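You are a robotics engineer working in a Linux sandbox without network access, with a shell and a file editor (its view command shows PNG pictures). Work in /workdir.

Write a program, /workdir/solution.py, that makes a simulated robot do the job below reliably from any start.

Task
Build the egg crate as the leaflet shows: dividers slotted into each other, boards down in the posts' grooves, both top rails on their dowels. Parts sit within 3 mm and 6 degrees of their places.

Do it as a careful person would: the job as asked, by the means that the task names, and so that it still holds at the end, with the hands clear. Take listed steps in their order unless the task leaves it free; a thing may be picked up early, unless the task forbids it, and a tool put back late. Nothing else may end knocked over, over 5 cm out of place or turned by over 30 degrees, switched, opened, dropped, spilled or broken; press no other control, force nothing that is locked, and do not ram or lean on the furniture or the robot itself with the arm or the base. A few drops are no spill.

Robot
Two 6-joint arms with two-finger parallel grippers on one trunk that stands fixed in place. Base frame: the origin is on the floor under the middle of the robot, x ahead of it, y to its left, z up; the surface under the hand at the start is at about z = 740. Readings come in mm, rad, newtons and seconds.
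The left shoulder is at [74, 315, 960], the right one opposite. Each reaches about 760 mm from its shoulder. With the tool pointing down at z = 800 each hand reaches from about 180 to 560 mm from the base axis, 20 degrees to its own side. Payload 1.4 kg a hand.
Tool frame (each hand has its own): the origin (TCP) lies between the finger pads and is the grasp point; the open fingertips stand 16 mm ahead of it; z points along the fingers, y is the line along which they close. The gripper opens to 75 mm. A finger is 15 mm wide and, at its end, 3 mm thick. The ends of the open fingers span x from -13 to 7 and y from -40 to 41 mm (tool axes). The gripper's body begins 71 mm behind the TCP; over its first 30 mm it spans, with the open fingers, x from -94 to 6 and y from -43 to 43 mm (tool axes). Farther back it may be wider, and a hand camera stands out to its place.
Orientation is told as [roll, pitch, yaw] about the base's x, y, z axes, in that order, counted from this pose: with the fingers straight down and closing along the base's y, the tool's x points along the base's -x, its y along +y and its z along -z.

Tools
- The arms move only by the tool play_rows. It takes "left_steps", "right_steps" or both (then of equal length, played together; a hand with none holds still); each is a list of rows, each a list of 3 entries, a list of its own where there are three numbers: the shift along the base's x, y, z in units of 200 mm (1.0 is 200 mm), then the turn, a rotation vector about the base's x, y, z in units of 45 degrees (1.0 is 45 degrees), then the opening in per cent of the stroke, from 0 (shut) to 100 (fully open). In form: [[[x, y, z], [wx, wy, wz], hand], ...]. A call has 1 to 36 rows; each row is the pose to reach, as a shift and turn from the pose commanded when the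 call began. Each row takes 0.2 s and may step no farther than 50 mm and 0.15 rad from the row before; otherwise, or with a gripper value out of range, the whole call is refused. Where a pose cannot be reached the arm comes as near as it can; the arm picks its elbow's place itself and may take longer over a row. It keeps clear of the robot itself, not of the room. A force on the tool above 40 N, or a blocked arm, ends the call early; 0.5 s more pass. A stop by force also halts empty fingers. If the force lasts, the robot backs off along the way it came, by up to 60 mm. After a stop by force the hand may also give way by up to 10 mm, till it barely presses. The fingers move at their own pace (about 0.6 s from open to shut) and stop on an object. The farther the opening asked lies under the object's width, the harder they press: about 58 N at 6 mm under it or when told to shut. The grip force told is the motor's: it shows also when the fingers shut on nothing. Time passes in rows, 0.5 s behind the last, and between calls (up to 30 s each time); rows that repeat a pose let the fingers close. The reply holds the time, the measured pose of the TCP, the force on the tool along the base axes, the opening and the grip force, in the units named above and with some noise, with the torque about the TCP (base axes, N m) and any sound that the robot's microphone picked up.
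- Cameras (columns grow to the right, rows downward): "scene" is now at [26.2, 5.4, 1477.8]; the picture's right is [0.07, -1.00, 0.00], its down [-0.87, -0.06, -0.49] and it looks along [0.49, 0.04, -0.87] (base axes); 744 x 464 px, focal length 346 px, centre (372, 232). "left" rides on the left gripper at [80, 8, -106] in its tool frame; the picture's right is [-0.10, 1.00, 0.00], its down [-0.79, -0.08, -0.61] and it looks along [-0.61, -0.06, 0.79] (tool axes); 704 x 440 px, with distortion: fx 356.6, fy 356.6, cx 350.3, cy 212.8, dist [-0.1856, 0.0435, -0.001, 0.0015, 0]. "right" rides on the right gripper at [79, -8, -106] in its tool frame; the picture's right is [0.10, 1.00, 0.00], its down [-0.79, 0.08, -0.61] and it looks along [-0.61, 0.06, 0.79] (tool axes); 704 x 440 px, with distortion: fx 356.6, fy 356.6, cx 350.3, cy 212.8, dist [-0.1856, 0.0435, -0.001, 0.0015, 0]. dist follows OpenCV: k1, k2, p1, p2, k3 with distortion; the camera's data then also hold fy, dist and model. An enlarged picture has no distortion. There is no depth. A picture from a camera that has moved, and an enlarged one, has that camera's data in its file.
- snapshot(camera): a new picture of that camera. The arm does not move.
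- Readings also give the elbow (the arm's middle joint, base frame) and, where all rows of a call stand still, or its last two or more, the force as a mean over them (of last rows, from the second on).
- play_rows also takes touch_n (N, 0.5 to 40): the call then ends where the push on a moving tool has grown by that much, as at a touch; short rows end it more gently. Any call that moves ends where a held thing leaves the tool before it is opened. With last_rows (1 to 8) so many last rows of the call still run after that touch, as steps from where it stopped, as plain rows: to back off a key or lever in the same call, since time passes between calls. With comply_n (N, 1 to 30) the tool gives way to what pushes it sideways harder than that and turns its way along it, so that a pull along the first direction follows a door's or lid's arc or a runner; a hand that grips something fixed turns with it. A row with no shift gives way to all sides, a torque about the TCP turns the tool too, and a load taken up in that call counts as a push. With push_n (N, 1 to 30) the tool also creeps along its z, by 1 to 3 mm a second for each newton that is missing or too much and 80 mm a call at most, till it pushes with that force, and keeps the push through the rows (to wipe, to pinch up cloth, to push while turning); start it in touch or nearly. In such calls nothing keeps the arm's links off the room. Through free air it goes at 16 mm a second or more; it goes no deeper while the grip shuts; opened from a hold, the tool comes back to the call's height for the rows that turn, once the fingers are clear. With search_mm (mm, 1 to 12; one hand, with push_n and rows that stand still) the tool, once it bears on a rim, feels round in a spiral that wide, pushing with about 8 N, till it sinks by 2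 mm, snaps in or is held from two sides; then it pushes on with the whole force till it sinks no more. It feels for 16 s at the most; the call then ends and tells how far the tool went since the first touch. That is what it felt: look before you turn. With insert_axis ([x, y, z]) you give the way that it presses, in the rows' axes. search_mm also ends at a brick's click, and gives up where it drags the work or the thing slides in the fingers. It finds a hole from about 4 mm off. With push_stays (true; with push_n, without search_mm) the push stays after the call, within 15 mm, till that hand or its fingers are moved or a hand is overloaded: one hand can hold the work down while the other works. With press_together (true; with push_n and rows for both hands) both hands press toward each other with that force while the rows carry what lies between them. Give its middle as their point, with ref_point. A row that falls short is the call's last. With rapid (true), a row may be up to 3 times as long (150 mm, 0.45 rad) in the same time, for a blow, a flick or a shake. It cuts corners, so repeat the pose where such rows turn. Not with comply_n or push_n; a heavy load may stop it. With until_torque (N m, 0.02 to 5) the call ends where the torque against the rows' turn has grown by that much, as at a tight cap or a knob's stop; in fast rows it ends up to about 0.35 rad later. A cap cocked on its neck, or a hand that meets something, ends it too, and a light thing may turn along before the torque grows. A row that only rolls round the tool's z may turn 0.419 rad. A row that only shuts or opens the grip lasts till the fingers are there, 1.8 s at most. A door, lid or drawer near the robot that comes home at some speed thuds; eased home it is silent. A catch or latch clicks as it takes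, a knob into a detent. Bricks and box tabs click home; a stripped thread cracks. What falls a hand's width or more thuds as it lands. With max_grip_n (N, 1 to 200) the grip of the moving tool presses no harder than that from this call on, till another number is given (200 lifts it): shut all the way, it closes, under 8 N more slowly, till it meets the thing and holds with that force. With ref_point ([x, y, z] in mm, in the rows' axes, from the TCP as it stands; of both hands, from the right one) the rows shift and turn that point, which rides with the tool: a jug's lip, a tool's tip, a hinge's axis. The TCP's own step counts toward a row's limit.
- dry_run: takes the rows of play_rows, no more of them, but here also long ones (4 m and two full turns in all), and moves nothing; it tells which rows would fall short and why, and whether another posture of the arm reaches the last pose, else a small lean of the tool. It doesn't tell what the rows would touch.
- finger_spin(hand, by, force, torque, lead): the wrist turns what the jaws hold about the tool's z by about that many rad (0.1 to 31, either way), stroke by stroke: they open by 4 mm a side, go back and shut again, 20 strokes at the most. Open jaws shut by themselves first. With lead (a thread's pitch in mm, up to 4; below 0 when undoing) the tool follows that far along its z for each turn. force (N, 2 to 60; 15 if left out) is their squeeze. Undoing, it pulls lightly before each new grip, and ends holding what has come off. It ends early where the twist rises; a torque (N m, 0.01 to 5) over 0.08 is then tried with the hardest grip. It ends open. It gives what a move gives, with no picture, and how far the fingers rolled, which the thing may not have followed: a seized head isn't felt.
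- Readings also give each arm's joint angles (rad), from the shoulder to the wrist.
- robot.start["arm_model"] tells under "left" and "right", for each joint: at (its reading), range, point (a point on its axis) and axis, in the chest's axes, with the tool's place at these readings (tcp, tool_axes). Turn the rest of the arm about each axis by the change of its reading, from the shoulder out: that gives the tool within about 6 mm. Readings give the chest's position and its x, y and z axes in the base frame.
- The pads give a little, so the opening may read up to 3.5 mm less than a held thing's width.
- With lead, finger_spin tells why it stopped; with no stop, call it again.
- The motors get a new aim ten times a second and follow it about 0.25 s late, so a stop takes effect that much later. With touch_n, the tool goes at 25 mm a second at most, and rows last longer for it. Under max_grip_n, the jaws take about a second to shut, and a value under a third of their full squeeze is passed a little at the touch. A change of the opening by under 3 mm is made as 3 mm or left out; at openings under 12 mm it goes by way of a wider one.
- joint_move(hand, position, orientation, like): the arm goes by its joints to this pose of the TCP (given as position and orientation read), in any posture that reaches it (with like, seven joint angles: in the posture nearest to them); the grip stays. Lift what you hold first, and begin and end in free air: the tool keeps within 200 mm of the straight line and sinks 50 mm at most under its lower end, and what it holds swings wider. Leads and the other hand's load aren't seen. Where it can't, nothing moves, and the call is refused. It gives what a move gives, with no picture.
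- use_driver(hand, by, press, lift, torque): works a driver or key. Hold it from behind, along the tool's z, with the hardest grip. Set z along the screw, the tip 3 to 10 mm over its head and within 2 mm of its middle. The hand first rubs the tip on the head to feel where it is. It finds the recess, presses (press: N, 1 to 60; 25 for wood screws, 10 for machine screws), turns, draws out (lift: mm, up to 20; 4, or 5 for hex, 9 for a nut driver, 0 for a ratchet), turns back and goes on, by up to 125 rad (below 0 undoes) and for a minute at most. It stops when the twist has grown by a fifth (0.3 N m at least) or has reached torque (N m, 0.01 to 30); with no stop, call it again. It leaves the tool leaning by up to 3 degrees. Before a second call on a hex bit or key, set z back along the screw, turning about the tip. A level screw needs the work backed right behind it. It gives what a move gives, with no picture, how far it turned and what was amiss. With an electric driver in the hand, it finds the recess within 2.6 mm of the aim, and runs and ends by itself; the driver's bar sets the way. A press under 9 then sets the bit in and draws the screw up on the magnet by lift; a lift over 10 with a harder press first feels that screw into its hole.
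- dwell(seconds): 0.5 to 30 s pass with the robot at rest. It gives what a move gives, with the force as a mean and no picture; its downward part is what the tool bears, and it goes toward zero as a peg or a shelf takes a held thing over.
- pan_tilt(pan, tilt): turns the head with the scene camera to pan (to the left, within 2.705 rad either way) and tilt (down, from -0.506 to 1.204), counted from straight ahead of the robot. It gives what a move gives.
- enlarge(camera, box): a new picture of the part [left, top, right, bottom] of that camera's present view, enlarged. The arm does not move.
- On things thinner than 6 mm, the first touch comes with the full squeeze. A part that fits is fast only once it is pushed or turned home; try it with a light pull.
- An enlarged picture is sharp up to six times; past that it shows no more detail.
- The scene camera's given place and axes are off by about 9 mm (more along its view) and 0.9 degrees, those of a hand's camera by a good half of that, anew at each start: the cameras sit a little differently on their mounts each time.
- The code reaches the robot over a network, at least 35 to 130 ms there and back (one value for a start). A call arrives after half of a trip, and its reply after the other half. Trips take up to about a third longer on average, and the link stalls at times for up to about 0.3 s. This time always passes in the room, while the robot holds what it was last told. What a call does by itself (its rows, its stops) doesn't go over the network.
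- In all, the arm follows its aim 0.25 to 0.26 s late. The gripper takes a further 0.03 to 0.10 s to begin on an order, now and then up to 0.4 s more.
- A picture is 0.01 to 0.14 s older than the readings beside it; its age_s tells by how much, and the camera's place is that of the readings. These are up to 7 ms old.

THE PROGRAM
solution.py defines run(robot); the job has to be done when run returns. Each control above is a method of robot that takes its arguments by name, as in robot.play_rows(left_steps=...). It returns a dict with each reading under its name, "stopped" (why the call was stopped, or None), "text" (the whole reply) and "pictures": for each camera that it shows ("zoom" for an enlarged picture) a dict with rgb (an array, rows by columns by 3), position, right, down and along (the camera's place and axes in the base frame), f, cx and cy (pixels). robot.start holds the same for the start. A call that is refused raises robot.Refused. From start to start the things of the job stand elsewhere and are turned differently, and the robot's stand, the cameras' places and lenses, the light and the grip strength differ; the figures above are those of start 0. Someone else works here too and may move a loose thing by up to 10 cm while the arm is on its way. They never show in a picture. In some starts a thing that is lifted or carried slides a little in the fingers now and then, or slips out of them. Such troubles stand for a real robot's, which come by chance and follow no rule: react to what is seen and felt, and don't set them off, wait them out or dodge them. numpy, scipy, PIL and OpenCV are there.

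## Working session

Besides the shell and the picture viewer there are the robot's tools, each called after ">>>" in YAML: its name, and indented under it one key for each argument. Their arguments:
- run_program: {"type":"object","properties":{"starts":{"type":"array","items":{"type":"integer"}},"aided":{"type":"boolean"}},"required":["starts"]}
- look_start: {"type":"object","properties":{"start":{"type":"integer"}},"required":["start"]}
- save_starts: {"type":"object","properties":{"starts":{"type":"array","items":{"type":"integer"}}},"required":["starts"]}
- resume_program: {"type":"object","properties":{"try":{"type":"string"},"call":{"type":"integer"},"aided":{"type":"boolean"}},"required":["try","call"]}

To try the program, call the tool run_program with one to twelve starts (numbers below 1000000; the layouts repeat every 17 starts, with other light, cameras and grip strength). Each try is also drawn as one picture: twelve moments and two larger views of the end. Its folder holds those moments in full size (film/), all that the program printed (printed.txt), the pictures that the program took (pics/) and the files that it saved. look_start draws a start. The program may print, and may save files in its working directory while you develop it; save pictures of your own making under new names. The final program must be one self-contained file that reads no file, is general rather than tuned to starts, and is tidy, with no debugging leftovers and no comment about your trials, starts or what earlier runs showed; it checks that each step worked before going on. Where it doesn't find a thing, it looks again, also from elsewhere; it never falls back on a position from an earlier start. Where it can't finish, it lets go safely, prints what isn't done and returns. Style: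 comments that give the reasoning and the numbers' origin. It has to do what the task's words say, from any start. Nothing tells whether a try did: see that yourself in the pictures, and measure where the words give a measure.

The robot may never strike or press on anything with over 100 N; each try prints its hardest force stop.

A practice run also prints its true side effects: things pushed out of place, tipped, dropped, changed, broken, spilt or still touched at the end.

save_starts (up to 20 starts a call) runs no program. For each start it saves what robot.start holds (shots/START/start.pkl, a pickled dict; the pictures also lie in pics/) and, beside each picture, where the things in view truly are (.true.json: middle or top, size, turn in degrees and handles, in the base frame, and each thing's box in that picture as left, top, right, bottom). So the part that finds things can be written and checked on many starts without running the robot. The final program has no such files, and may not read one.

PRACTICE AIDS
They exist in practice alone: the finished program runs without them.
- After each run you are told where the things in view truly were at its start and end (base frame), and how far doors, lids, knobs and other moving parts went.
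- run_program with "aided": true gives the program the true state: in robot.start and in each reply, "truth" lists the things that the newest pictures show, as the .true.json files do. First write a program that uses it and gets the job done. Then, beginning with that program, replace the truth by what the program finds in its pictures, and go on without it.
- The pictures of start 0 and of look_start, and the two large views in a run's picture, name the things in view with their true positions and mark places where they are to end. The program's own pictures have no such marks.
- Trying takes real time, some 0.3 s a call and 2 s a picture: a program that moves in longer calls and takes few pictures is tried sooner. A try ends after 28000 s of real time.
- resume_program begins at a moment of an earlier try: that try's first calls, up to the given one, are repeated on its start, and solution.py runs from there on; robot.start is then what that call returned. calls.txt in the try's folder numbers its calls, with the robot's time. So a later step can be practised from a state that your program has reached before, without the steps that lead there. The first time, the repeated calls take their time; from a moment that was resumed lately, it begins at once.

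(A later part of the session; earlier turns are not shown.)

```bash
cd /workdir && wc -l src/* && cat dev/t17.py && cat src/60_plan*
```

```text
   177 src/10_geometry.py
   158 src/20_parts.py
   292 src/30_vision.py
   143 src/35_finding.py
   132 src/37_fallen.py
   151 src/40_kinematics.py
   223 src/45_arm.py
   270 src/50_bench.py
   517 src/60_plan.py
   595 src/70_job.py
  2658 total
exec(open('/workdir/dev/base.py').read())
class R: Refused=KeyError
def bench(i):
    r=R(); r.start=pickle.load(open(f'/workdir/shots/{i}/start.pkl','rb')); b=Job(r)
    b.things=layout(i); b.floor=[t for t in b.things if t.kind is FLOOR][0]
    for a in b.arms: a.errors[:]=0; a.errors[12]=float(__import__("os").environ.get("SH",0))
    p=r.start['pictures']['scene']; v=View(p,Frame(given_pose(p))); b.open_table=Survey(v).open_table(b.things)
    for a in b.arms: go(b,a,b.rest_angles(a),False)
    return b
def go(b,a,q,plan=True):
    if plan:
        pass
    a.q=q; a.hand.local=a.links(q)[-1]
def fmt(T): return '(%d,%d,%d)'%(T[0,3],T[1,3],yaw_of(T)/DEG)
# a kinematic stand-in for the robot
def _follow(a,path,*k,**kw): a.q=np.array(path[-1]); a.hand.local=a.links(a.q)[-1]; return True
Arm.follow=_follow; Arm.play=lambda a,aims,**k:True; Arm.synchronise=lambda a:None; Arm.settle=lambda a,goal,*k:(_follow(a,[a.solve(goal)]),0)[1]
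def _open(a,o): a.width=min(o,75) if o else a.last
Arm.open_to=_open
Job.view=lambda *a,**k:None; Job.look=lambda *a,**k:None; Job.turn_to_fit=lambda *a,**k:None; Job.inspect=lambda s:None
_grip=Job.grip
def grip(s,arm,t,g,*a):
    arm.last=g.width-1; _grip(s,arm,t,g,*a); slant=np.linalg.norm(rotvec((inv(g.hold)@g.take)[:3,:3]))/DEG
    print(' %s:%s%.1f%s'%(t.name[:2],arm.name[0],g.cost,'/%.0f'%slant if slant>1 else ''),end='')
Job.grip=grip
_ins=Job.insert
def ins(s,arm,part,place): _ins(s,arm,part,place); print("e%d"%(arm.q[2]/DEG) if arm.q[2]<-30*DEG else "",end="")
Job.insert=ins
def drag(s,arm,t,path): hold=inv(t.world)@arm.hand.world; t.local=path[-1]; _follow(arm,[arm.solve(t.world@hold)]); print(fmt(t.world),end='')
Job.drag=drag
Job.thread=lambda s,arm,part,place:_follow(arm,[arm.solve(s.floor.world@place@inv(part.local))])
_ho=Job.hand_over
def ho(s,m): print(' HO',end=''); _ho(s,m)
Job.hand_over=ho
if __name__=='__main__':
  for i in map(int,sys.argv[1:]):
    b=bench(i); t0=time.time(); print(i,end='')
    try: b.build()
    except Halt as e: print('  HALT',e)
    print(' left',len(b.undone()),'t %.1f'%(time.time()-t0),flush=True)
# ----------------------------------------------------------------------------
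# Planning: grasps, the order of the parts, where the work should lie, and the arms' ways
# ----------------------------------------------------------------------------
NEVER = 1000.0  # the cost of what cannot be done
MARGIN = 7.0  # between each open finger and the part
HANDOVER_COST, HANDOVER_WAY = 8.0, 80.0  # as against a poor hold; the straight way in and out of each hand
HAND_TURNS = np.array([rot(EZ * heading * DEG) @ rot(EX * lean * DEG) @ rot(-EY * tilt * DEG) @ DOWN
                       for heading in range(0, 360, 20) for lean in range(-60, 61, 20) for tilt in range(-20, 61, 20)])


@cache
def grasp_pose(height, depth, heading, tilt):
    """The tool with its lowest corner depth under a height, and the pads' ends about the z axis."""
    back = (TIP - 6) * np.sin(tilt) * np.array([np.cos(heading), np.sin(heading), 0])
    return tool_pose(EZ * (height + TIP * np.cos(tilt) + 7 * abs(np.sin(tilt)) - depth) - back, heading, tilt)


class Grasps:
    """Tool poses in a thing's axes, each with the width gripped, the opening before that, its depth and a cost.

    hold is square to the faces; take may slant off them to reach farther, and the pads then square the thing up."""

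    def __init__(self, *columns):
        self.columns = self.hold, self.take, self.width, self.opening, self.depth, self.cost = columns

    def __getitem__(self, which):
        return Grasps(*(column[which] for column in self.columns))

    def square(self):
        return self[np.abs(self.take - self.hold).max((1, 2)) < 1e-6]


def grasps_at(spots, leans=(0,), skews=(0,), tilts=(-15, -8, 0, 8, 15, 22, 29, 35, 40, 45, 50)):
    """A spot is (frame, height, width, depth, cost): the pads close along the frame's y on what stands there."""
    rows = []
    for (frame, height, width, depth, cost), lean, skew in product(spots, leans, skews):
        # At the height of a thing, a tilted finger is up to 30 mm wide.
        opening = round((width + 30 * abs(np.sin(skew * DEG))) / np.cos(skew * DEG) + 2 * MARGIN)
        rise = abs(np.sin(lean * DEG))
        if skew and opening > STROKE or rise * width > height / 2:
            continue
        # The lean tips the thing over a lower edge, which leaves the low finger no deeper.
        slant = pose(EZ * rise * opening / 2, rot(EZ * skew * DEG) @ rot(EX * lean * DEG))
        for heading, tilt in product((0, np.pi), tilts):
            hold = grasp_pose(height, depth, heading, tilt * DEG)
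            rows.append((frame @ hold, frame @ slant @ hold, width, min(opening, STROKE), depth,
                         cost + (tilt / 40) ** 2 + abs(lean) ** 0.5 + abs(skew) / 10))
    return Grasps(*(np.array(column) for column in zip(*rows)))


def part_grasps(kind, offsets, depth, leans=(0,)):
    """Off the middle, the weight turns a part in the pads, and one end of it is less well guided."""
    return grasps_at([(flat(x, 0, 0, axis), kind.size[2], kind.size[1], depth, (x / 50) ** 2)
                      for x in offsets for axis in ((0, QUARTER) if kind is POST else (0,))], leans)


@cache
def pinches(kind):
    """Every way to get hold of a part, however it lies; those for building are only a few of them."""
    spots = []
    for R in SQUARE_TURNS[SQUARE_TURNS[:, :, 0].sum(1) > 0]:
        length, width, height = np.abs(R.T) @ kind.size
        offsets = np.linspace(-1, 1, 2 * int(length / 50) + 1) * max(length / 2 - 12, 0)
        # On a thin board the fingertips go right down to the table.
        for x, depth in product(offsets if width <= BOARD_HEIGHT else (), (min(height + 0.5, 11), 18)):
            spots.append((kind.middle @ pose(R=R) @ pose((x, 0, -height / 2)), height, width, depth,
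                          (x / 60) ** 2 + (18 - depth) / 8))
    return grasps_at(spots, (0, -7, 7, -14, 14) if kind is RAIL else (0,), (0, -15, 15, -35, 35),
                     (-45, -30, -15, 0, 15, 30, 45, 55))


# The offsets keep the fingers off the slots and the dividers that cross. The ribs let a board lean by 5 degrees.
GRASPS = {LONG: part_grasps(LONG, (-26, 26), 22),
          CROSS: part_grasps(CROSS, (-7, 0, 7), 18, (0, -3, 3)),
          POST: part_grasps(POST, (0,), 26),
          SIDE: part_grasps(SIDE, (-26, 0, 26), 19),
          END: part_grasps(END, (-13, 0, 13), 20, (0, -3, 3)),
          RAIL: part_grasps(RAIL, (-55, -28, 0, 28, 55), 10.5, (0, -7, 7, -14, 14)),
          # The floor is dragged by a pair of clips, a stand by an empty pair of ribs.
          FLOOR: grasps_at([(flat(a * CLIP_X, b * CLIP_Y, 0, axis), CLIP_HEIGHT, width, 7.5, cost)
                            for a, b in SIGNS for axis, width, cost in ((0, 14, 0), (QUARTER, 24, 0.5))])}
GRASPS.update({rack: grasps_at([(flat(x, T[1, 3], 0), 22, kind.size[1] + 17.4, 11, (x / 30) ** 2 + abs(T[1, 3]) / 80)
                                for kind, T in rack.stock for x in (-30, 0, 30)]) for rack in RACKS[:2]})
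# How far above its place a part first meets what guides it.
ENTRY = {LONG: CLIP_HEIGHT, CROSS: DIVIDER_HEIGHT, POST: TENON, SIDE: POST_HEIGHT + DOWEL, END: POST_HEIGHT + DOWEL,
         RAIL: DOWEL}
# Half the distance between the two points at which a part meets its guides, and what it meets there.
SPAN = {LONG: CLIP_X, CROSS: CLIP_Y, POST: 7, SIDE: SIDE.size[0] / 2, END: END.size[0] / 2, RAIL: POST_Y}
MATES = {LONG: FLOOR, CROSS: LONG, POST: FLOOR, SIDE: POST, END: POST, RAIL: POST}


class Gate:
    """A rim that a part passes at a height over its place; slack is how far off it may be, along and across.

    With end 1 or -1 only that end passes it, and the part dips by so much towards its end 1.
    The gate goes with the parts that form the rim, by up to follows along and across."""

    def __init__(self, kind, height, slack, end=0, dip=0.0, along=0.0, follows=(50, 50)):
        self.height, self.slack, self.follows = height, slack, np.array(follows) * (height > 0)
        self.ends = [(end + 1) // 2] if end else [0, 1]
        self.pose = pose((along, 0, height + end * dip), rot(EY * dip / SPAN[kind]))


def gates(kind, low=0, leaning=False):
    """The gates of a kind of part from the top down, the floor's face last. The chamfers take about 1.5 mm."""
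    if kind in (SIDE, END):
        # The dowels leave 2 mm at either end, the grooves 0.5 mm without a chamfer that way. So one corner
        # goes in first, well inside its groove, and then lies against its post while the other follows.
        return [Gate(kind, POST_HEIGHT + DOWEL, (0.8, 1)), Gate(kind, POST_HEIGHT, (0.8, 0.5), 1, 3.25, -2.1),
                Gate(kind, POST_HEIGHT, (0.8, 0.6), -1, 3.25, 1.6), Gate(kind, 0, None)]
    if kind is CROSS:
        # Two dividers meet at their edges, and again where the edges reach the slots' ends. From there on
        # the cross divider, its low end first, draws the long ones into line and sets them upright.
        slots = [Gate(kind, SLOT_END, (0.6, 1), end, 3.75 * low, follows=(50, 1.5)) for end in (low, -low)]
        plumb = Gate(kind, SLOT_END - 7, (0.8, 1), follows=(0, 1.5)) if leaning else slots[1]
        return [Gate(kind, DIVIDER_HEIGHT, (0.9, 0.5)), *slots, plumb, Gate(kind, 0, (1.5, 0.6))]
    if kind is LONG:
        return [Gate(kind, CLIP_HEIGHT, (1.5, 0.5)), Gate(kind, 0, (1, 3))]
    return [Gate(kind, ENTRY[kind], (0.45, 0.45)), Gate(kind, 0, None)]


def turns(kind, right_only=False):
    """The ways round that a part may go into a place, each with a cost.

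    A post that the wrist cannot bring round from the block goes in facing another way, and is turned from there."""
    if kind is POST:
        return [(flat(0, 0, 0, i * QUARTER), 9 * (i > 0)) for i in range(1 if right_only else 4)]
    return [(np.eye(4), 0), (flat(0, 0, 0, np.pi), 0)]


def reach_cost(arm, tools, rise, spare=2 * DEG):
    """Grows as a joint nears its limit, at the tool poses or that much above them, and on the other arm's side.

    It also grows near a pose at which something has gone wrong, so that the next go is a different one."""
    room = np.minimum(*(headroom(arm.true_angles(shifted(tools, EZ * z)) - arm.errors[:6]) for z in (0, rise)))
    # Within 10 degrees of a limit the small moves of fitting may run into it.
    cost = sum(weight * np.maximum(1 - room / (zone * DEG), 0) ** 2 for weight, zone in ((2, 25), (8, 10)))
    cost += np.maximum(-arm.side * tools[..., 1, 3] / 90 - 1, 0) ** 2
    for T in arm.mishaps:
        apart_mm, apart_rad = (tools - T)[..., :2, 3], (tools - T)[..., :3, :3] / np.sqrt(2)
        cost += 3 * np.exp(-((apart_mm / 30) ** 2).sum(-1) - ((apart_rad / (15 * DEG)) ** 2).sum((-1, -2)))
    return np.where(room > spare, cost, NEVER)


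def gap_cost(gap):
    return np.where(gap > 2, 3 * np.maximum(1 - gap / 12, 0) ** 2, NEVER)


def hand_gaps(tools, openings, bodies, which=True):
    """The open gripper's clearance from the table and the bodies at each tool pose (at those in which only)."""
    gaps = np.full(len(tools), 30.0)
    for opening in np.unique(openings):
        some = (openings == opening) & which
        if some.any():
            gaps[some] = clearance(carried(tools[some], gripper_balls(opening)), bodies, table=TABLE - 2)
    return gaps


def apart(balls, others):
    """The smallest gap between two sets of balls."""
    return (cdist(balls[:, :3], others[:, :3]) - balls[:, 3:] - others[:, 3]).min()


def oddness(kind, hold):
    """How unlike the grasps for building a hold is; 8 mm or 12 degrees from the nearest one count as 1."""
    D = inv(hold) @ GRASPS[kind].hold
    turn = np.linalg.norm(rotvec(D[:, :3, :3]), axis=1)
    return ((np.linalg.norm(D[:, :3, 3], axis=1) / 8) ** 2 + (turn / (12 * DEG)) ** 2).min()


def slide_path(start, goal, timing=1.0):
    """Poses from start to goal on the table; the turn comes early for a timing under 1 and late for one over it."""
    turn = wrap(yaw_of(goal) - yaw_of(start))
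    return np.array([flat(*(start[:3, 3] + s * (goal - start)[:3, 3]), yaw_of(start) + turn * s ** timing)
                     for s in np.linspace(0, 1, 13)])


def footprint(thing, family):
    """The outlines of a thing and of all that rides on it, in its own axes."""
    return np.vstack([carried(inv(thing.world) @ part.world, outline_balls(part, 20)) for part in family])


class Move:
    """Which arm takes which part, by which grasp, and where to."""

    def __init__(self, arm, part, grasp, place=None):
        self.arm, self.part, self.grasp, self.place = arm, part, grasp, place


def cheapest_of(options):
    """Of (cost, anything) the one with the lowest cost; None in place of what cannot be done."""
    return min([(NEVER, None), *options], key=lambda option: option[0])


class Planner(Bench):
    def loose(self, kind):
        return [t for t in self.things if t.kind is kind and t.place is None]

    def vacant(self, kind):
        taken = [t.place[:3, 3] for t in self.things if t.kind is kind and t.place is not None]
        return [place for place in kind.places if not any(np.allclose(place[:3, 3], p) for p in taken)]

    def free_arms(self):
        return [arm for arm in self.arms if arm.held is None]

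    def tied(self):
        """Until a cross divider ties them, the long ones tip over in their clips at a breath, by 12 degrees."""
        return len(self.vacant(CROSS)) < len(CROSS.places)

    def passages(self, kind):
        """All poses over its place that a part may have to take, that in the place last."""
        lows = (1, -1) if kind is CROSS and not self.tied() else (0,)
        return np.array([gate.pose for low in lows for gate in gates(kind, low)])[:, None]

    def entered(self, part):
        """The vacant place between whose guides a part stands, if any."""
        for place, (turn, _) in product(self.vacant(part.kind), turns(part.kind, True)):
            off = twist_between(self.floor.world @ place @ turn, part.world)
            if (np.abs(off) < spread((8, 6, ENTRY[part.kind] - 2), 15)).all():
                return place @ turn
        return None

    # -- parts
    def next_move(self, parts):
        """The first move of the cheapest order for these parts of one kind; None if none of them is in reach."""
        kind = parts[0].kind
        grasps, places = GRASPS[kind], self.vacant(kind)
        ghosts = [Frame(place, kind.shape, self.floor) for place in places]
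        others = self.obstacles(*parts)

        def costs(tools, rise, own, peers):
            """By arm and grasp for the reach and the room at the last tools; by peer, should it stand there."""
            reach = np.array([reach_cost(arm, tools, rise).max(0) for arm in self.arms])
< truncated lines 286-333 >
...ay_split(np.argsort(cost)[:(cost < NEVER).sum()], 20):
                # The fingertips may touch what the part lies on.
                gaps = hand_gaps(tools[some] @ pose(-EZ * 4), grasps.opening[some], around)
                for g, gap in zip(some[gaps > 2], gaps[gaps > 2]):
                    held = tools[g] @ inv(grasps.hold[g])
                    rising = carried(np.array([shifted(held, EZ * z) for z in (6, 40, 80)]), outline_balls(part))
                    cost[g] += gap_cost(gap) + 6 * (clearance(rising, around, table=0).min() < 0)
                    found.append((cost[g], Move(arm, part, grasps[g])))
                if len(found) > 10 * count:
                    break
            options += sorted(found, key=lambda option: option[0])[:count]
        return options

    def fetch(self, part):
        """A move for a part that no grasp for building reaches: some pinch, to be followed by a handover if need be."""
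        options = []
        for cost, move in self.pickings(part):
            direct = self.deliveries(move.arm, part, move.grasp[None])[1].min() + oddness(part.kind, move.grasp.hold)
            options.append((cost + min(direct, self.handover(move.arm, part, move.grasp)[0]), move))
        return cheapest_of(options)[1]

    def handover(self, giver, part, grasp):
        """(cost, move) for the other hand to take over a part in the air; the move's place is in the room."""
        taker, grasps, options = giver.partner, GRASPS[part.kind].square(), []
        hold, opening = grasp.hold, grasp.opening
        backs = np.array([pose(-EZ * back) for back in (0, 30, HANDOVER_WAY)])
        mine = np.vstack(carried(hold @ backs, gripper_balls(opening)))
        gaps = np.array([apart(mine, np.vstack(carried(T @ backs, gripper_balls(o))))
                         for T, o in zip(grasps.hold, grasps.opening)])
        # Each hand may be 5 mm off in a posture that no picture has shown yet.
        worth = grasps.cost + gap_cost((gaps - 8) / 2) + self.deliveries(taker, part, grasps)[1].min(0)
        grasps, worth = grasps[worth < NEVER], worth[worth < NEVER]

        def strain(arm, tools):
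            return sum(reach_cost(arm, tools @ back, 0) for back in backs[::2]) + 6 * (1 + tools[..., 2, 2]) ** 2

        poses = np.array([pose((x, y, 925), R) for x in (330, 400, 470) for y in (-70, 0, 70)
                          for R in HAND_TURNS @ hold[:3, :3].T]) @ inv(part.kind.middle)
        # Should the part fall, it had better not be near the table's edge.
        own = strain(giver, poses @ hold) + 5 * np.maximum(1 - on_grid(self.open_table, poses[:, :3, 3]) / 100, 0)
        poses, own = poses[own < NEVER], own[own < NEVER]
        total = own[:, None] + worth + strain(taker, poses[:, None] @ grasps.hold)
        for k, g in zip(*np.unravel_index(np.argsort(total, axis=None)[:150:3], total.shape)):
            hands, limbs = zip(*[(carried(T, gripper_balls(o)), arm_balls(arm.links(arm.solve(T)))) for arm, T, o in (
                (giver, poses[k] @ hold, opening), (taker, poses[k] @ grasps.hold[g], grasps.opening[g]))])
            everything = np.vstack([*hands, carried(poses[k], outline_balls(part))])
            gap = min(clearance(everything, self.obstacles(part), enough=50),
                      apart(limbs[0], np.vstack([hands[1], limbs[1]])), apart(limbs[1], hands[0]))
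            options.append((HANDOVER_COST + total[k, g] + gap_cost((gap - 20) / 2), Move(taker, part, grasps[g], poses[k])))
        return cheapest_of(options)

    def build_cost(self, floors):
        """What the rest of the job would cost in reach with the floor at each of these poses."""
        # The fingers need about 30 mm between the crate and the trunk.
        nearest = carried(floors, outline_balls(self.floor, 1e3))[..., 0].min(1)
        total, level = gap_cost(nearest - self.trunk.shape.boxes[0, 1, 0] - 30), pose(EZ * FLOOR_TOP)
        built = [Frame(level, FLOOR.shape)]
        for kind in LEAFLET:
            grasps, parts, places = GRASPS[kind].square(), self.loose(kind), self.vacant(kind)
            table = np.full((len(parts), len(places), len(floors)), NEVER)
            for arm in self.arms:
                picks = np.reshape([reach_cost(arm, t.world @ grasps.hold, 20) for t in parts], (-1, len(grasps.hold)))
                # A part that is out of reach will be brought nearer.
                for pick, part in zip(picks, parts):
                    if pick.min() >= NEVER and part.world[1, 3] * arm.side > 0:
                        pick[:] = 0
                for (j, place), (turn, _) in product(enumerate(places if (picks < NEVER).any() else []),
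                                                     turns(kind, True)):
                    tools = place @ turn @ grasps.hold
                    cost = picks + grasps.cost + gap_cost(hand_gaps(level @ tools, grasps.opening, built))
                    some = np.flatnonzero(cost.min(0) < NEVER)
                    put = reach_cost(arm, floors[:, None] @ tools[some], ENTRY[kind] + 10)
                    table[:, j] = np.minimum(table[:, j], (cost[:, None, some] + put).min(2, initial=NEVER))
            total = total + np.min([sum((table[i, j] for j, i in enumerate(order)), np.zeros(len(floors)))
                                    for order in permutations(range(len(parts)), len(places))], 0)
            built += [Frame(level @ place, kind.shape) for place in kind.places]
        return total

    # -- sliding the floor or a stand
    def fixed_round(self, thing):
        """All but the parts that lie on the table, which can be lifted out of the way."""
        return [t for t in self.strangers(thing) if t.parent is not None or t.kind not in LEAFLET]

    def room_for(self, thing, poses):
        """The gap that a thing at each pose leaves to the table's edge and to all that is fixed."""
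        balls = carried(poses, footprint(thing, self.family(thing)))
        base = balls[:, balls[0, :, 2] < TABLE + 2, :3]
        return np.minimum(clearance(balls, self.fixed_round(thing), table=0, enough=50),
                          on_grid(self.open_table, base).min(1) + 5)

    def handle(self, thing, path):
        """The arm and the grasp that can follow the longest start of a path, and how many poses that is."""
        grasps, options = GRASPS[thing.kind], []
        tools = path[:, None] @ grasps.hold
        riders = [t for t in self.family(thing) if t is not thing]
        own = grasps.cost + gap_cost(hand_gaps(tools[0], grasps.opening, riders))
        around = self.fixed_round(thing) + [self.trunk, self.wall]
        for arm in self.free_arms():
            cost = np.maximum.accumulate(reach_cost(arm, tools, 12) + own)
            for k in range(0, len(path), 2):
                cost[k:] += gap_cost(hand_gaps(tools[k], grasps.opening, around, cost[k] < NEVER) - 5) / 3
            count = (cost < NEVER / 3).sum(0)
            best = (cost[count - 1, np.arange(len(count))] - 1.5 * count + NEVER * (count == 0)).argmin()
            options.append((count[best], -cost[count[best] - 1, best], arm, best))
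        count, _, arm, grasp = max(options, key=lambda option: option[:2])
        return arm, grasps[grasp], count

    def best_slide(self, thing, goals, worth):
        """The free path, if any, to the goal that is best by worth(goals), by its room and by the way's length."""
        start = thing.world
        goals = np.concatenate([[start], goals])
        room = self.room_for(thing, goals)
        least = min(12, room[0] - 3)
        goals, room = goals[room > least], room[room > least]
        way = (np.linalg.norm((goals - start)[:, :2, 3], axis=1) / 150
               + np.abs(wrap(np.arctan2(goals[:, 1, 0], goals[:, 0, 0]) - yaw_of(start))) / (60 * DEG))
        cost = worth(goals) + 3 * np.maximum(1 - room / 45, 0) ** 2 + way + 2 * (way > 1e-6)
        for k in np.argsort(cost)[:300]:
            if cost[k] >= NEVER:
                break
            if k == 0:
                return goals[:1]
            for timing in (1, 2.5, 0.4):
                path = slide_path(start, goals[k], timing)
                if self.room_for(thing, path).min() > least and self.handle(thing, path)[2] > 4:
                    return path
        return None

    def floor_slide(self):
        """Both arms have to reach all round the crate, which they do only between them and near the robot."""
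        yaw = yaw_of(self.floor.world)
        goals = np.array([flat(x, y, FLOOR_TOP, yaw + wrap(a * DEG - yaw, np.pi)) for x in range(300, 521, 20)
                          for y in range(-80, 141, 20) for a in range(-105, 16, 15)])
        return self.best_slide(self.floor, goals, self.build_cost)

    def stand_slide(self, stand):
        grasps = [(inv(stand.world) @ t.world @ GRASPS[t.kind].hold, GRASPS[t.kind].cost)
                  for t in self.family(stand) if t is not stand]
        arm = self.left if stand.world[1, 3] > 0 else self.right
        goals = np.array([shifted(stand.world @ flat(0, 0, 0, a * DEG), (x, y, 0)) for x in range(-200, 1, 20)
                          for y in range(-120, 121, 20) for a in (-30, -15, 0, 15, 30)])
        return self.best_slide(stand, goals, lambda poses: sum(
            (reach_cost(arm, poses[:, None] @ tools, 30) + 4 * cost).min(1) for tools, cost in grasps))

    def in_the_way(self, thing, path):
        swept = carried(path, footprint(thing, self.family(thing)))
        return [t for t in self.strangers(thing) if t.parent is None and t.kind in LEAFLET
                and clearance(swept, [t], table=0).min() < 18]

    def lay_aside(self, part, pickings, swept=()):
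        """Of (cost, move) the best one, with a place on the table that is clear of the swept frames."""
        around = self.obstacles(part)
        spots = np.array([flat(x, y, TABLE, a * DEG) for x in range(200, 541, 20) for y in range(-600, 601, 30)
                          for a in range(0, 360, 15)]) @ part.lying()
        balls = carried(spots, outline_balls(part, 30))
        edge = on_grid(self.open_table, balls[..., :3]).min(1)
        spots, balls, edge = spots[edge > 20], balls[edge > 20], edge[edge > 20]
        room = clearance(balls, around + list(swept), table=0, enough=70)
        # Out to the side it is in no one's way later; under the trunk it could not be lifted again.
        worth = 3 * (1 - room / 70) ** 2 + 3 * (1 - np.minimum(edge / 90, 1)) - np.abs(spots[:, 1, 3]) / 500
        worth += np.linalg.norm((spots - part.world)[:, :2, 3], axis=1) / 400
        worth += 20 * (room < 25) + NEVER * ((room < 8) | (balls[..., 0].min(1) < self.trunk.shape.boxes[0, 1, 0] + 15))
        options = []
        for cost, move in pickings:
            tools = spots @ move.grasp.hold
            total = cost + worth + reach_cost(move.arm, tools, 40)
            for k in np.argsort(total)[:60:4]:
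                gap = clearance(carried(tools[k], gripper_balls(move.grasp.opening)), around, table=0)
                options.append((total[k] + gap_cost(gap - 8), Move(move.arm, part, move.grasp, spots[k])))
        cost, move = cheapest_of(options)
        if cost > NEVER / 2:
            raise Halt(f"there is no room to lay the {part.name} aside")
        return move

    # -- the arms' ways
    def body_balls(self, arm, q):
        frames = arm.links(q)
        hand = [gripper_balls(round(arm.width))]
        if arm.held:
            hand.append(carried(arm.held.local, outline_balls(arm.held)))
        return np.concatenate([carried(frames[6], np.vstack(hand)), arm_balls(frames)], -2)

    def gaps(self, arm, path):
        """The clearance of an arm, with what it holds, from everything else at each set of joint angles."""
        balls = self.body_balls(arm, path)
        other = self.body_balls(arm.partner, arm.partner.q)
        return np.minimum(clearance(balls, self.obstacles(arm.hand)), [apart(b, other) for b in balls])

    def ladder(self, arm, q, level):
        """The lack of room, and the joint angles, on the way straight up to a level; under the trunk it first steps out."""
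        T, options = arm.links(q)[-1], []
        for out in (0, 30):
            rungs = np.vstack([q] + [drawn_in(arm.solve(shifted(T, (out, 0, z))))
                                     for z in np.arange(level - T[2, 3], 5, -20)[::-1]])
            gaps = self.gaps(arm, rungs)
            options.append((3 * (min(gaps[0], 8) - 2 - gaps.min()), rungs))
            if options[0][0] <= 0 or T[0, 3] > 280:
                break
        return min(options, key=lambda option: option[0])

    def route(self, arm, goal):
        """The lack of room, and three legs of joint angles: up, over everything as low as will do, and down."""
        options = []
        # A part that has fallen may stick up anywhere.
        for level in range(940 if self.missing else 780, 1061, 20):
            lacks, (up, down) = zip(*(self.ladder(arm, q, level) for q in (arm.q, goal)))
            over = np.linspace(up[-1], down[-1], int(np.abs(down[-1] - up[-1]).max() / (3 * DEG)) + 3)
            options.append((max(25 - self.gaps(arm, over).min(), *lacks), [up[1:], over[1:], down[::-1][1:]]))
            if options[-1][0] <= 0:
                break
        short, legs = min(options, key=lambda option: option[0])
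        return short, [leg for leg in legs if len(leg)]

    def best_view(self, arm, tools, liking):
        """(cost, joint angles) for the best of these tool poses to take a picture from."""
        q = arm.solve(tools)
        gaps = clearance(self.body_balls(arm, q), self.obstacles(arm.hand))
        cost = reach_cost(arm, tools, 0) + gap_cost(gaps - 15) - liking
        return cost.min(), q[cost.argmin()]

    def lookout(self, arm):
        """Joint angles at which the idle hand's camera sees the crate from the side, out of the other's way.

        The fingers leave only the top of its picture clear, which looks nearly along the tool."""
        azimuths, distances = np.array(list(product((90, 100, 110, 120), (290, 330)))).T
        tools = [tool_pose(apply(flat(*self.floor.world[:3, 3], away), (distance, 0, 250)), away + np.pi, 46 * DEG)
                 for away, distance in zip(arm.side * azimuths * DEG, distances)]
        return self.best_view(arm, np.array(tools), azimuths / 100 + distances / 200)[1]

    def overlook(self, spot, seen_along):
        """An arm and its joint angles for a picture of a spot, from another side than the pictures so far."""
        tools = np.array([tool_pose(spot, heading * DEG, tilt * DEG) @ pose(-EZ * 190 / np.cos(tilt * DEG))
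                          for heading in range(0, 360, 30) for tilt in (0, 15, 30, 45)])
        novelty = 4 * np.minimum(cdist(tools[:, :3, 2], seen_along).min(1), 0.7) - 4 * (1 + tools[:, 2, 2])
        cost, q, arm = min(((*self.best_view(arm, tools, novelty), arm) for arm in self.free_arms()),
                           key=lambda option: option[0])
        return arm, q
```

```bash
cd /workdir && sed -n 205,262p src/60_plan.py
```

```text
    def tied(self):
        """Until a cross divider ties them, the long ones tip over in their clips at a breath, by 12 degrees."""
        return len(self.vacant(CROSS)) < len(CROSS.places)

    def passages(self, kind):
        """All poses over its place that a part may have to take, that in the place last."""
        lows = (1, -1) if kind is CROSS and not self.tied() else (0,)
        return np.array([gate.pose for low in lows for gate in gates(kind, low)])[:, None]

    def entered(self, part):
        """The vacant place between whose guides a part stands, if any."""
        for place, (turn, _) in product(self.vacant(part.kind), turns(part.kind, True)):
            off = twist_between(self.floor.world @ place @ turn, part.world)
            if (np.abs(off) < spread((8, 6, ENTRY[part.kind] - 2), 15)).all():
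                return place @ turn
        return None

    # -- parts
    def next_move(self, parts):
        """The first move of the cheapest order for these parts of one kind; None if none of them is in reach."""
        kind = parts[0].kind
        grasps, places = GRASPS[kind], self.vacant(kind)
        ghosts = [Frame(place, kind.shape, self.floor) for place in places]
        others = self.obstacles(*parts)

        def costs(tools, rise, own, peers):
            """By arm and grasp for the reach and the room at the last tools; by peer, should it stand there."""
            reach = np.array([reach_cost(arm, tools, rise).max(0) for arm in self.arms])
            gaps = [hand_gaps(tools[-1], grasps.opening, bodies, reach.min(0) < NEVER)
                    for bodies in [others] + [[peer] * (peer is not own) for peer in peers]]
            return reach + gap_cost(gaps[0]), gap_cost(np.array(gaps[1:]))

        way = self.passages(kind)
        picks = [costs(part.world @ grasps.take[None], 20, part, parts) for part in parts]
        puts = [[costs(ghost.world @ turn @ way @ grasps.hold, 8, ghost, ghosts) for turn, _ in turns(kind)]
                for ghost in ghosts]

        @cache
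        def cheapest(waiting, empty):
            options = [(NEVER * len(empty), None)]
            filled = [j for j in range(len(places)) if j not in empty]
            # The middle cross divider goes first: it ties the long ones together with the least leverage.
            for j, i in product(empty[:1] if kind is CROSS else empty, waiting):
                pick = grasps.cost + picks[i][0] + picks[i][1][list(waiting)].max(0)
                rest = cheapest(tuple(k for k in waiting if k != i), tuple(k for k in empty if k != j))[0]
                for (turn, extra), (put, blocked) in zip(turns(kind), puts[j]):
                    total = extra + pick + put + blocked[filled].max(0, initial=0)
                    a, g = np.unravel_index(total.argmin(), total.shape)
                    if total[a, g] < NEVER:
                        options.append((total[a, g] + rest, Move(self.arms[a], parts[i], grasps[g], places[j] @ turn)))
            return min(options, key=lambda option: option[0])

        return cheapest(tuple(range(len(parts))), tuple(range(len(places))))[1]

    def deliveries(self, arm, part, grasps, lenient=False):
        """The places that come next for a part, and by place and grasp the cost of putting it there."""
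        kind = part.kind
```

```bash
cd /workdir && cat src/70_job.py | sed -n 1,330p
```

```text
# ----------------------------------------------------------------------------
# The job
# ----------------------------------------------------------------------------
# How far a part may sit off its place within its play: mm along, degrees about its axes.
PLAYS = {LONG: ((1.5, 0.3, 0.1), (0.7, 0.1, 0.2)), CROSS: ((0.7, 0.7, 0.15), (1, 0.15, 0.8)),
         POST: ((0.3, 0.3, 0.15), (0.6, 0.6, 2)), SIDE: ((0.5, 0.4, 0.15), (0.6, 0.1, 0.2)),
         END: ((0.5, 0.4, 0.15), (0.6, 0.1, 0.2)), RAIL: ((0.5, 0.5, 0.15), (0.5, 0.15, 0.3))}
HOVER = 3.5  # above a rim while lining up: the pulses scatter by about 1.5 mm in height


def gauge(frame, points, shift, turn_deg, drift=np.zeros(3)):
    """For Arm.settle: the errors of points and of the turn of a frame on the tool, in its axes and in tolerances.

    drift is the way that the points will go per mm of height, which is then no error."""
    R = frame[:3, :3]
    ways = (np.eye(3) - np.outer(drift * (1, 1, 0), EZ)) @ R.T / np.array(shift)[:, None]
    rows = [np.c_[ways, np.cross(point, ways)] for point in apply(frame, points)]
    return np.vstack(rows + [np.c_[np.zeros((3, 3)), R.T / np.array(turn_deg)[:, None] / DEG]])


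class Job(Planner):
    def __init__(self, robot):
        super().__init__(robot)
        self.ready = self.shaken = False
        self.work_place, self.errand, self.slid = None, None, []
        # A fit or a plan with nothing to go on ends in a ValueError.
        self.troubles = Halt, ValueError, robot.Refused
        self.moves_left = 45  # 15 parts, and two more goes at each

    # -- getting about
    def travel(self, arm, goal, anyhow=False):
        if not arm.in_step:
            arm.synchronise()
        lack, legs = self.route(arm, drawn_in(goal))
        if lack > 15 and not anyhow:
            self.park(arm.partner)
            lack, legs = self.route(arm, drawn_in(goal))
        self.errand = arm, arm.links(goal)[-1]
        if lack > 15 and not anyhow:
            raise Halt(f"the {arm.name} arm has no free way")
        for leg in legs:
            if not arm.follow(leg):
                raise Halt(f"the {arm.name} arm met something on its way")

    def rest_angles(self, arm):
        """Out to the side, where the arm hides nothing from the head; a part is kept over the table."""
        x, y, from_wall = (420, 440, 190) if arm.held else (230, 520, 155)
        y = min(y * arm.side, self.wall.local[1, 3] - from_wall)
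        return arm.solve(tool_pose((x, y, 950), 50 * DEG * arm.side, 0))

    def parked(self, arm):
        return np.abs(arm.q - self.rest_angles(arm)).max() < 6 * DEG

    def park(self, arm):
        """An arm has to get out somehow, so it takes even a narrow way."""
        if not self.parked(arm):
            self.travel(arm, self.rest_angles(arm), anyhow=True)

    def watch(self, arm):
        goal = self.lookout(arm)
        if np.abs(arm.q - goal).max() > 6 * DEG:
            self.travel(arm, goal)
            self.look([self.view(arm), self.view(None, corners(self.floor))], self.floor)

    def prepare(self):
        for arm in self.arms:
            arm.synchronise()
            arm.follow([self.rest_angles(arm)])
        self.find_kit()
        for arm in self.arms:
            # Three unlike poses, high enough for the first 30 mm of error, bring that down to a few.
            for x, y, z, heading, tilt in ((280, 220, 960, -20, 0), (380, 400, 950, -75, 5), (370, 130, 930, 20, 12)):
                self.travel(arm, arm.solve(tool_pose((x, y * arm.side, z), heading * arm.side * DEG, tilt * DEG)))
                view = self.view(arm)
                if z == 960:
                    self.find_fingers(arm, [self.wide[arm.name], view])
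                self.look([view])
            self.park(arm)
        self.ready = True

    def study(self, arm, thing, *more, aside=False):
        """Looks at a thing from a hand and, enlarged, from the head and perhaps from the other hand."""
        points = np.vstack([corners(t, 20) for t in (thing, thing.parent or thing, *more) if t.shape])
        views = [self.view(arm), self.view(None, points)]
        if aside:
            views.append(self.view(arm.partner, points))
        self.look(views, thing, *more)
        return views

    # -- taking hold and letting go
    def grip(self, arm, thing, grasp, standoff=22):
        measure = gauge(np.eye(4), [(0, 0, TIP / 2)], (2, 0.8, 1.2), (1.2, 2, 1))

        def target(back):
            return thing.world @ grasp.take @ pose(-EZ * back)

        arm.open_to(grasp.opening)
        self.travel(arm, arm.solve(target(grasp.depth + standoff)))
        self.study(arm, thing)
        for back in [grasp.depth + short for short in (22, 5) if short < standoff] + [0]:
            arm.glide(target(back))
            arm.settle(target(back), measure / 2, 4)
            self.study(arm, thing)
        if arm.settle(target(0), measure, 6) > 3:
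            self.study(arm, thing)
            if arm.settle(target(0), measure, 8) > 4:
                raise Changed(thing) if thing.fallen else Halt(f"the fingers did not get round the {thing.name}")
        arm.open_to(0)
        # The pads give by up to 3.5 mm.
        if not max(grasp.width - 4.5, 1.2) < arm.width < grasp.width + 3:
            raise Changed(thing) if thing.fallen else Halt(f"the fingers closed to {arm.width} mm on the {thing.name}")

    def seize(self, arm, part, grasp):
        """The pads square a gripped part up; within their plane it stays as it was, and may slide later."""
        offset = twist_between(np.eye(4), inv(arm.hand.world) @ part.world @ grasp.take)
        part.parent, part.place, part.restless, arm.held = arm.hand, None, True, part
        part.local = nudge(np.eye(4), offset * (1, 0, 1, 0, 1, 0)) @ inv(grasp.hold)
        rocking = 0.4 if grasp.width < 30 else 2  # a board that is held by its edges can rock
        part.doubt = doubt((2, 0.5, 2), (rocking, 2, 0.4), grasp.hold)
        part.wander = doubt((2, 0.05, 2), (rocking / 8, 2, 0.05), grasp.hold)

    def holding(self, arm):
        """The grasp that an arm has by now on its part."""
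        hold = inv(arm.held.local)
        return Grasps(hold, hold, *np.array([arm.width, min(round(arm.width) + 1 + 2 * MARGIN, STROKE), 20, 0]))

    def pick(self, move):
        arm, part = move.arm, move.part
        racks = [part.parent] if part.parent else []
        self.grip(arm, part, move.grasp)
        self.seize(arm, part, move.grasp)
        if self.entered(part) is None:
            self.lift(arm, 24)
        views = self.study(arm, part, *racks)
        if part.fallen:
            self.turn_to_fit(part, views)

    def let_go(self, arm):
        arm.play([arm.q] * 2)
        arm.held = None
        arm.open_to(arm.width + 1 + 2 * MARGIN)

    def withdraw(self, arm, way=42):
        arm.follow(drawn_in(arm.line(arm.hand.world, arm.hand.world @ pose(-EZ * way))), 60)

    def put_down(self, arm, spot):
        """Lays the held part on the table."""
        part = arm.held
        self.travel(arm, arm.solve(shifted(spot, EZ * 16) @ inv(part.local)))
        self.study(arm, part)
        self.lower(arm, part, shifted(spot, -EZ))
        arm.play([arm.q] * 2)
        part.rest_on_table()
        self.let_go(arm)
        self.withdraw(arm)
        self.study(arm, part)

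    def set_aside(self, arm):
        self.put_down(arm, self.lay_aside(arm.held, [(0, Move(arm, arm.held, self.holding(arm)))]).place)

    def clear_away(self, part, swept=()):
        move = self.lay_aside(part, self.pickings(part), swept)
        self.park(move.arm.partner)
        self.pick(move)
        self.put_down(move.arm, move.place)

    def hand_over(self, move):
        taker, giver, part = move.arm, move.arm.partner, move.part
        self.park(taker)
        self.travel(giver, giver.solve(move.place @ inv(part.local)))
        self.study(giver, part)
        self.grip(taker, part, move.grasp, HANDOVER_WAY - move.grasp.depth)
        giver.held = None
        self.seize(taker, part, move.grasp)
        self.let_go(giver)
        self.withdraw(giver, HANDOVER_WAY)
        views = self.study(taker, part, aside=True)
        if part.fallen:
            self.turn_to_fit(part, views)

    # -- sliding the floor or a stand
    def drag(self, arm, thing, path):
        """Draws the gripped thing along a path, about 25 mm at a time, and looks where it has got to."""
        hold, lag = inv(thing.world) @ arm.hand.world, np.zeros(6)
        rim = apply(inv(thing.world), corners(thing))
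        for i, goal in enumerate(path):
            if i + 1 < len(path) and np.abs(apply(goal, rim) - corners(thing)).max() < 20:
                continue
            aims = arm.line(arm.hand.world, goal @ hold)
            # About 3 N overcome the table's friction; a light lift keeps the hand from adding to it.
            pull = 3 * unit((goal @ hold - arm.hand.world)[:3, 3] * (1, 1, 0)) + EZ
            if not arm.follow(aims, 50, arm.pressing(pull, arm.hand.world[:3, 3]) + lag):
                raise Halt(f"the {thing.name} sticks")
            lag = np.clip(lag + 0.5 * (aims[-1] - arm.q), -3 * DEG, 3 * DEG)
            T = arm.hand.world @ inv(hold)
            thing.local, thing.doubt = flat(*T[:2, 3], thing.local[2, 3], yaw_of(T)), sliding(4, 3)
            self.study(arm, thing)
            if np.abs(apply(goal, rim) - corners(thing)).max() > 30:
                raise Halt(f"the {thing.name} does not follow")

    def slide(self, thing, path):
        for part in self.in_the_way(thing, path):
            self.clear_away(part, [Frame(T, t.shape) for t in self.family(thing)
                                   for T in path[::2] @ inv(thing.world) @ t.world])
        while len(path) > 1:
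            arm, grasp, count = self.handle(thing, path)
            if count < 2:
                raise Halt(f"the {thing.name} cannot be slid any farther")
            self.park(arm.partner)
            self.grip(arm, thing, grasp)
            self.drag(arm, thing, path[1:count])
            self.let_go(arm)
            self.withdraw(arm)
            self.study(arm, thing)
            path = path[count - 1:]

    # -- putting a part in
    def rims(self, kind, place, height):
        """How far the parts that guide a part's two ends are off their places at a height, along and across."""
        mates = [t for t in self.things if t.kind is MATES[kind] and t.place is not None]
        offsets = np.zeros((2, 2))
        for i, end in enumerate((-SPAN[kind], SPAN[kind]) if mates else ()):
            point = apply(place, (end, 0, min(height, SLOT_END) if kind is CROSS else height))
            mate = min(mates, key=lambda t: np.linalg.norm(t.place[:2, 3] - point[:2]))
            offsets[i] = (apply(mate.local @ inv(mate.place), point) - point) @ place[:3, :2]
        return offsets

    def opening(self, kind, place, gate):
        """A gate over a place, in the room, shifted and turned with the parts that form its rim."""
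        along, across = np.clip(self.rims(kind, place, gate.height), -gate.follows, gate.follows).T
        yaw = (across[1] - across[0]) / (2 * SPAN[kind])
        return self.floor.world @ place @ flat(along[gate.ends].mean(), across.mean(), 0, yaw) @ gate.pose

    def way_in(self, part, place):
        """The gates as things stand. Long dividers that lean unlike each other are caught one by one.

        A slot binds on a divider that leans 11 degrees against it, so the end over the one that leans more
        outwards dips first. It draws that one parallel to the other, and levels out if that leans outwards too."""
        if part.kind is not CROSS or self.tied():
            return gates(part.kind)
        lean = self.rims(CROSS, place, SLOT_END)[:, 0]
        outward, above = lean * (-1, 1), self.heights(part, self.floor.world @ place) - SLOT_END
        caught = above < -2
        low = (outward - 0.3 * above + 20 * caught).argmax()
        level = np.ptp(lean) < 2.4 and (caught.sum() != 1 or outward[1 - low] > 2)
        return gates(CROSS, 0 if level else 2 * low - 1, abs(lean.mean()) > 1)

    def heights(self, part, goal):
        """How far the two guided points of a part are above where a pose has them."""
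        ends = np.outer((-1, 1), EX * SPAN[part.kind])
        return (apply(part.world, ends) - apply(goal, ends))[:, 2]

    def passed(self, part, place, gate, depth, tries=0):
        """Whether the part is so far past a rim, or stands on the floor, where a divider has to be in its place too."""
        goal = self.opening(part.kind, place, gate)
        heights = self.heights(part, goal)[gate.ends]
        if gate.height:
            return heights.max() < -depth
        off = twist_between(goal, part.world)
        stray = {LONG: abs(off[0]) / 2, CROSS: abs(off[1]) + abs(off[5]) * CLIP_Y}.get(part.kind, 0)
        # What a stiff hold keeps from the last millimetres drops home when it is let go.
        extra = (0, 0.2, 0.6, 2.5, 2.5)[tries]
        return heights.mean() < 1.2 + extra and heights.max() < 2 + extra and stray < 0.9 + 0.2 * tries

    def hover(self, arm, part, goal, gate):
        """The tool's pose just above a gate from which the shoulder's pitch alone takes the part through it.

        Joints break free at different moments, so a straight start strays by more than the chamfers take.
        Also gives the measure for settling there, and the part's rise per radian of that pitch."""
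        q = arm.solve(shifted(goal, -EZ * 0.7) @ inv(part.local))
        swing = point_slopes(arm.links(q), goal[:3, 3])[0, :, 1]
        ends = np.outer((-1, 1), EX * SPAN[part.kind]) - EZ * TENON * (part.kind is POST)
        measure = gauge(part.local, ends, (*gate.slack, 1.3), (1.2, 1.5, 1.2), goal[:3, :3].T @ swing / swing[2])
        return arm.links(q + np.eye(6)[1] * (HOVER + 0.7) / swing[2])[-1], measure, swing[2]

    def lower(self, arm, part, goal, force=4.0):
        """Takes the held part down to a pose in short steps, pushing where its guides hold it back."""
        for _ in range(8):
            start = self.heights(part, goal).mean()
            if start < 2:
                break
            step = shifted(goal, EZ * max(start - 16, 0) * (start > 20))
            arm.glide(step @ inv(part.local), 40)
            if self.heights(part, step).mean() > 3:
                arm.glide(step @ inv(part.local), 40, push=arm.pressing(-EZ * force, part.world[:3, 3]))
                arm.play([arm.q])
            if start - self.heights(part, goal).mean() < 1:
                break

    def press(self, arm, part, force):
        arm.play([arm.q + arm.pressing(-EZ * force, part.world[:3, 3])] * 2 + [arm.q])

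    def swing(self, arm, part, goal, rise, depth):
        """Pitches the shoulder till the part is so far past a gate."""
        for _ in range(3):
            left = self.heights(part, goal).mean() + depth
            if left > 1:
                arm.pulse(-np.eye(6)[1] * left / rise)

    def thread(self, arm, part, place):
        """Looks, and deals with the first gate that the part has not passed. Tells whether it got through all."""
        tries, stage, patience, strained = [0] * len(gates(part.kind)), 0, 0, 0
        while max(tries) < 4 and strained < 2:
            self.study(arm, part, self.floor, aside=True)
            way = self.way_in(part, place)
            while stage and not self.passed(part, place, way[stage - 1], 0.3):
                stage -= 1
            while self.passed(part, place, way[stage], 2, tries[stage]):
                stage += 1
                if stage == len(way):
                    return True
            gate = way[stage]
            goal = self.opening(part.kind, place, gate)
            off = twist_between(goal, part.world)
            if (stage or off[2] < 0) and (np.abs(off[:2]).max() > 9 or np.abs(off[3:]).max() > 13 * DEG):
                return False
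            if gate.slack is None:
                # Its guides take it home.
                self.lower(arm, part, goal, 3 + 2 * tries[stage])
                self.press(arm, part, 7 + 2 * tries[stage])
                tries[stage] += 1
                continue
            if not patience:
                # After two misses the pictures are not trusted to the half millimetre.
                dither = self.rng.normal(size=2) * 0.8 * (tries[stage] > 1)
            # The post that a board lies against gives way by up to 4 mm, so each new go leans on it farther.
            along = 0.8 * tries[stage] * np.sign(gate.pose[0, 3]) or dither[0]
            above, measure, rise = self.hover(arm, part, goal @ pose((along, dither[1], 0)), gate)
            miss = twist_between(above, arm.hand.world)
            if np.abs(measure @ miss).max() > 1.15 + 0.2 * patience:
```

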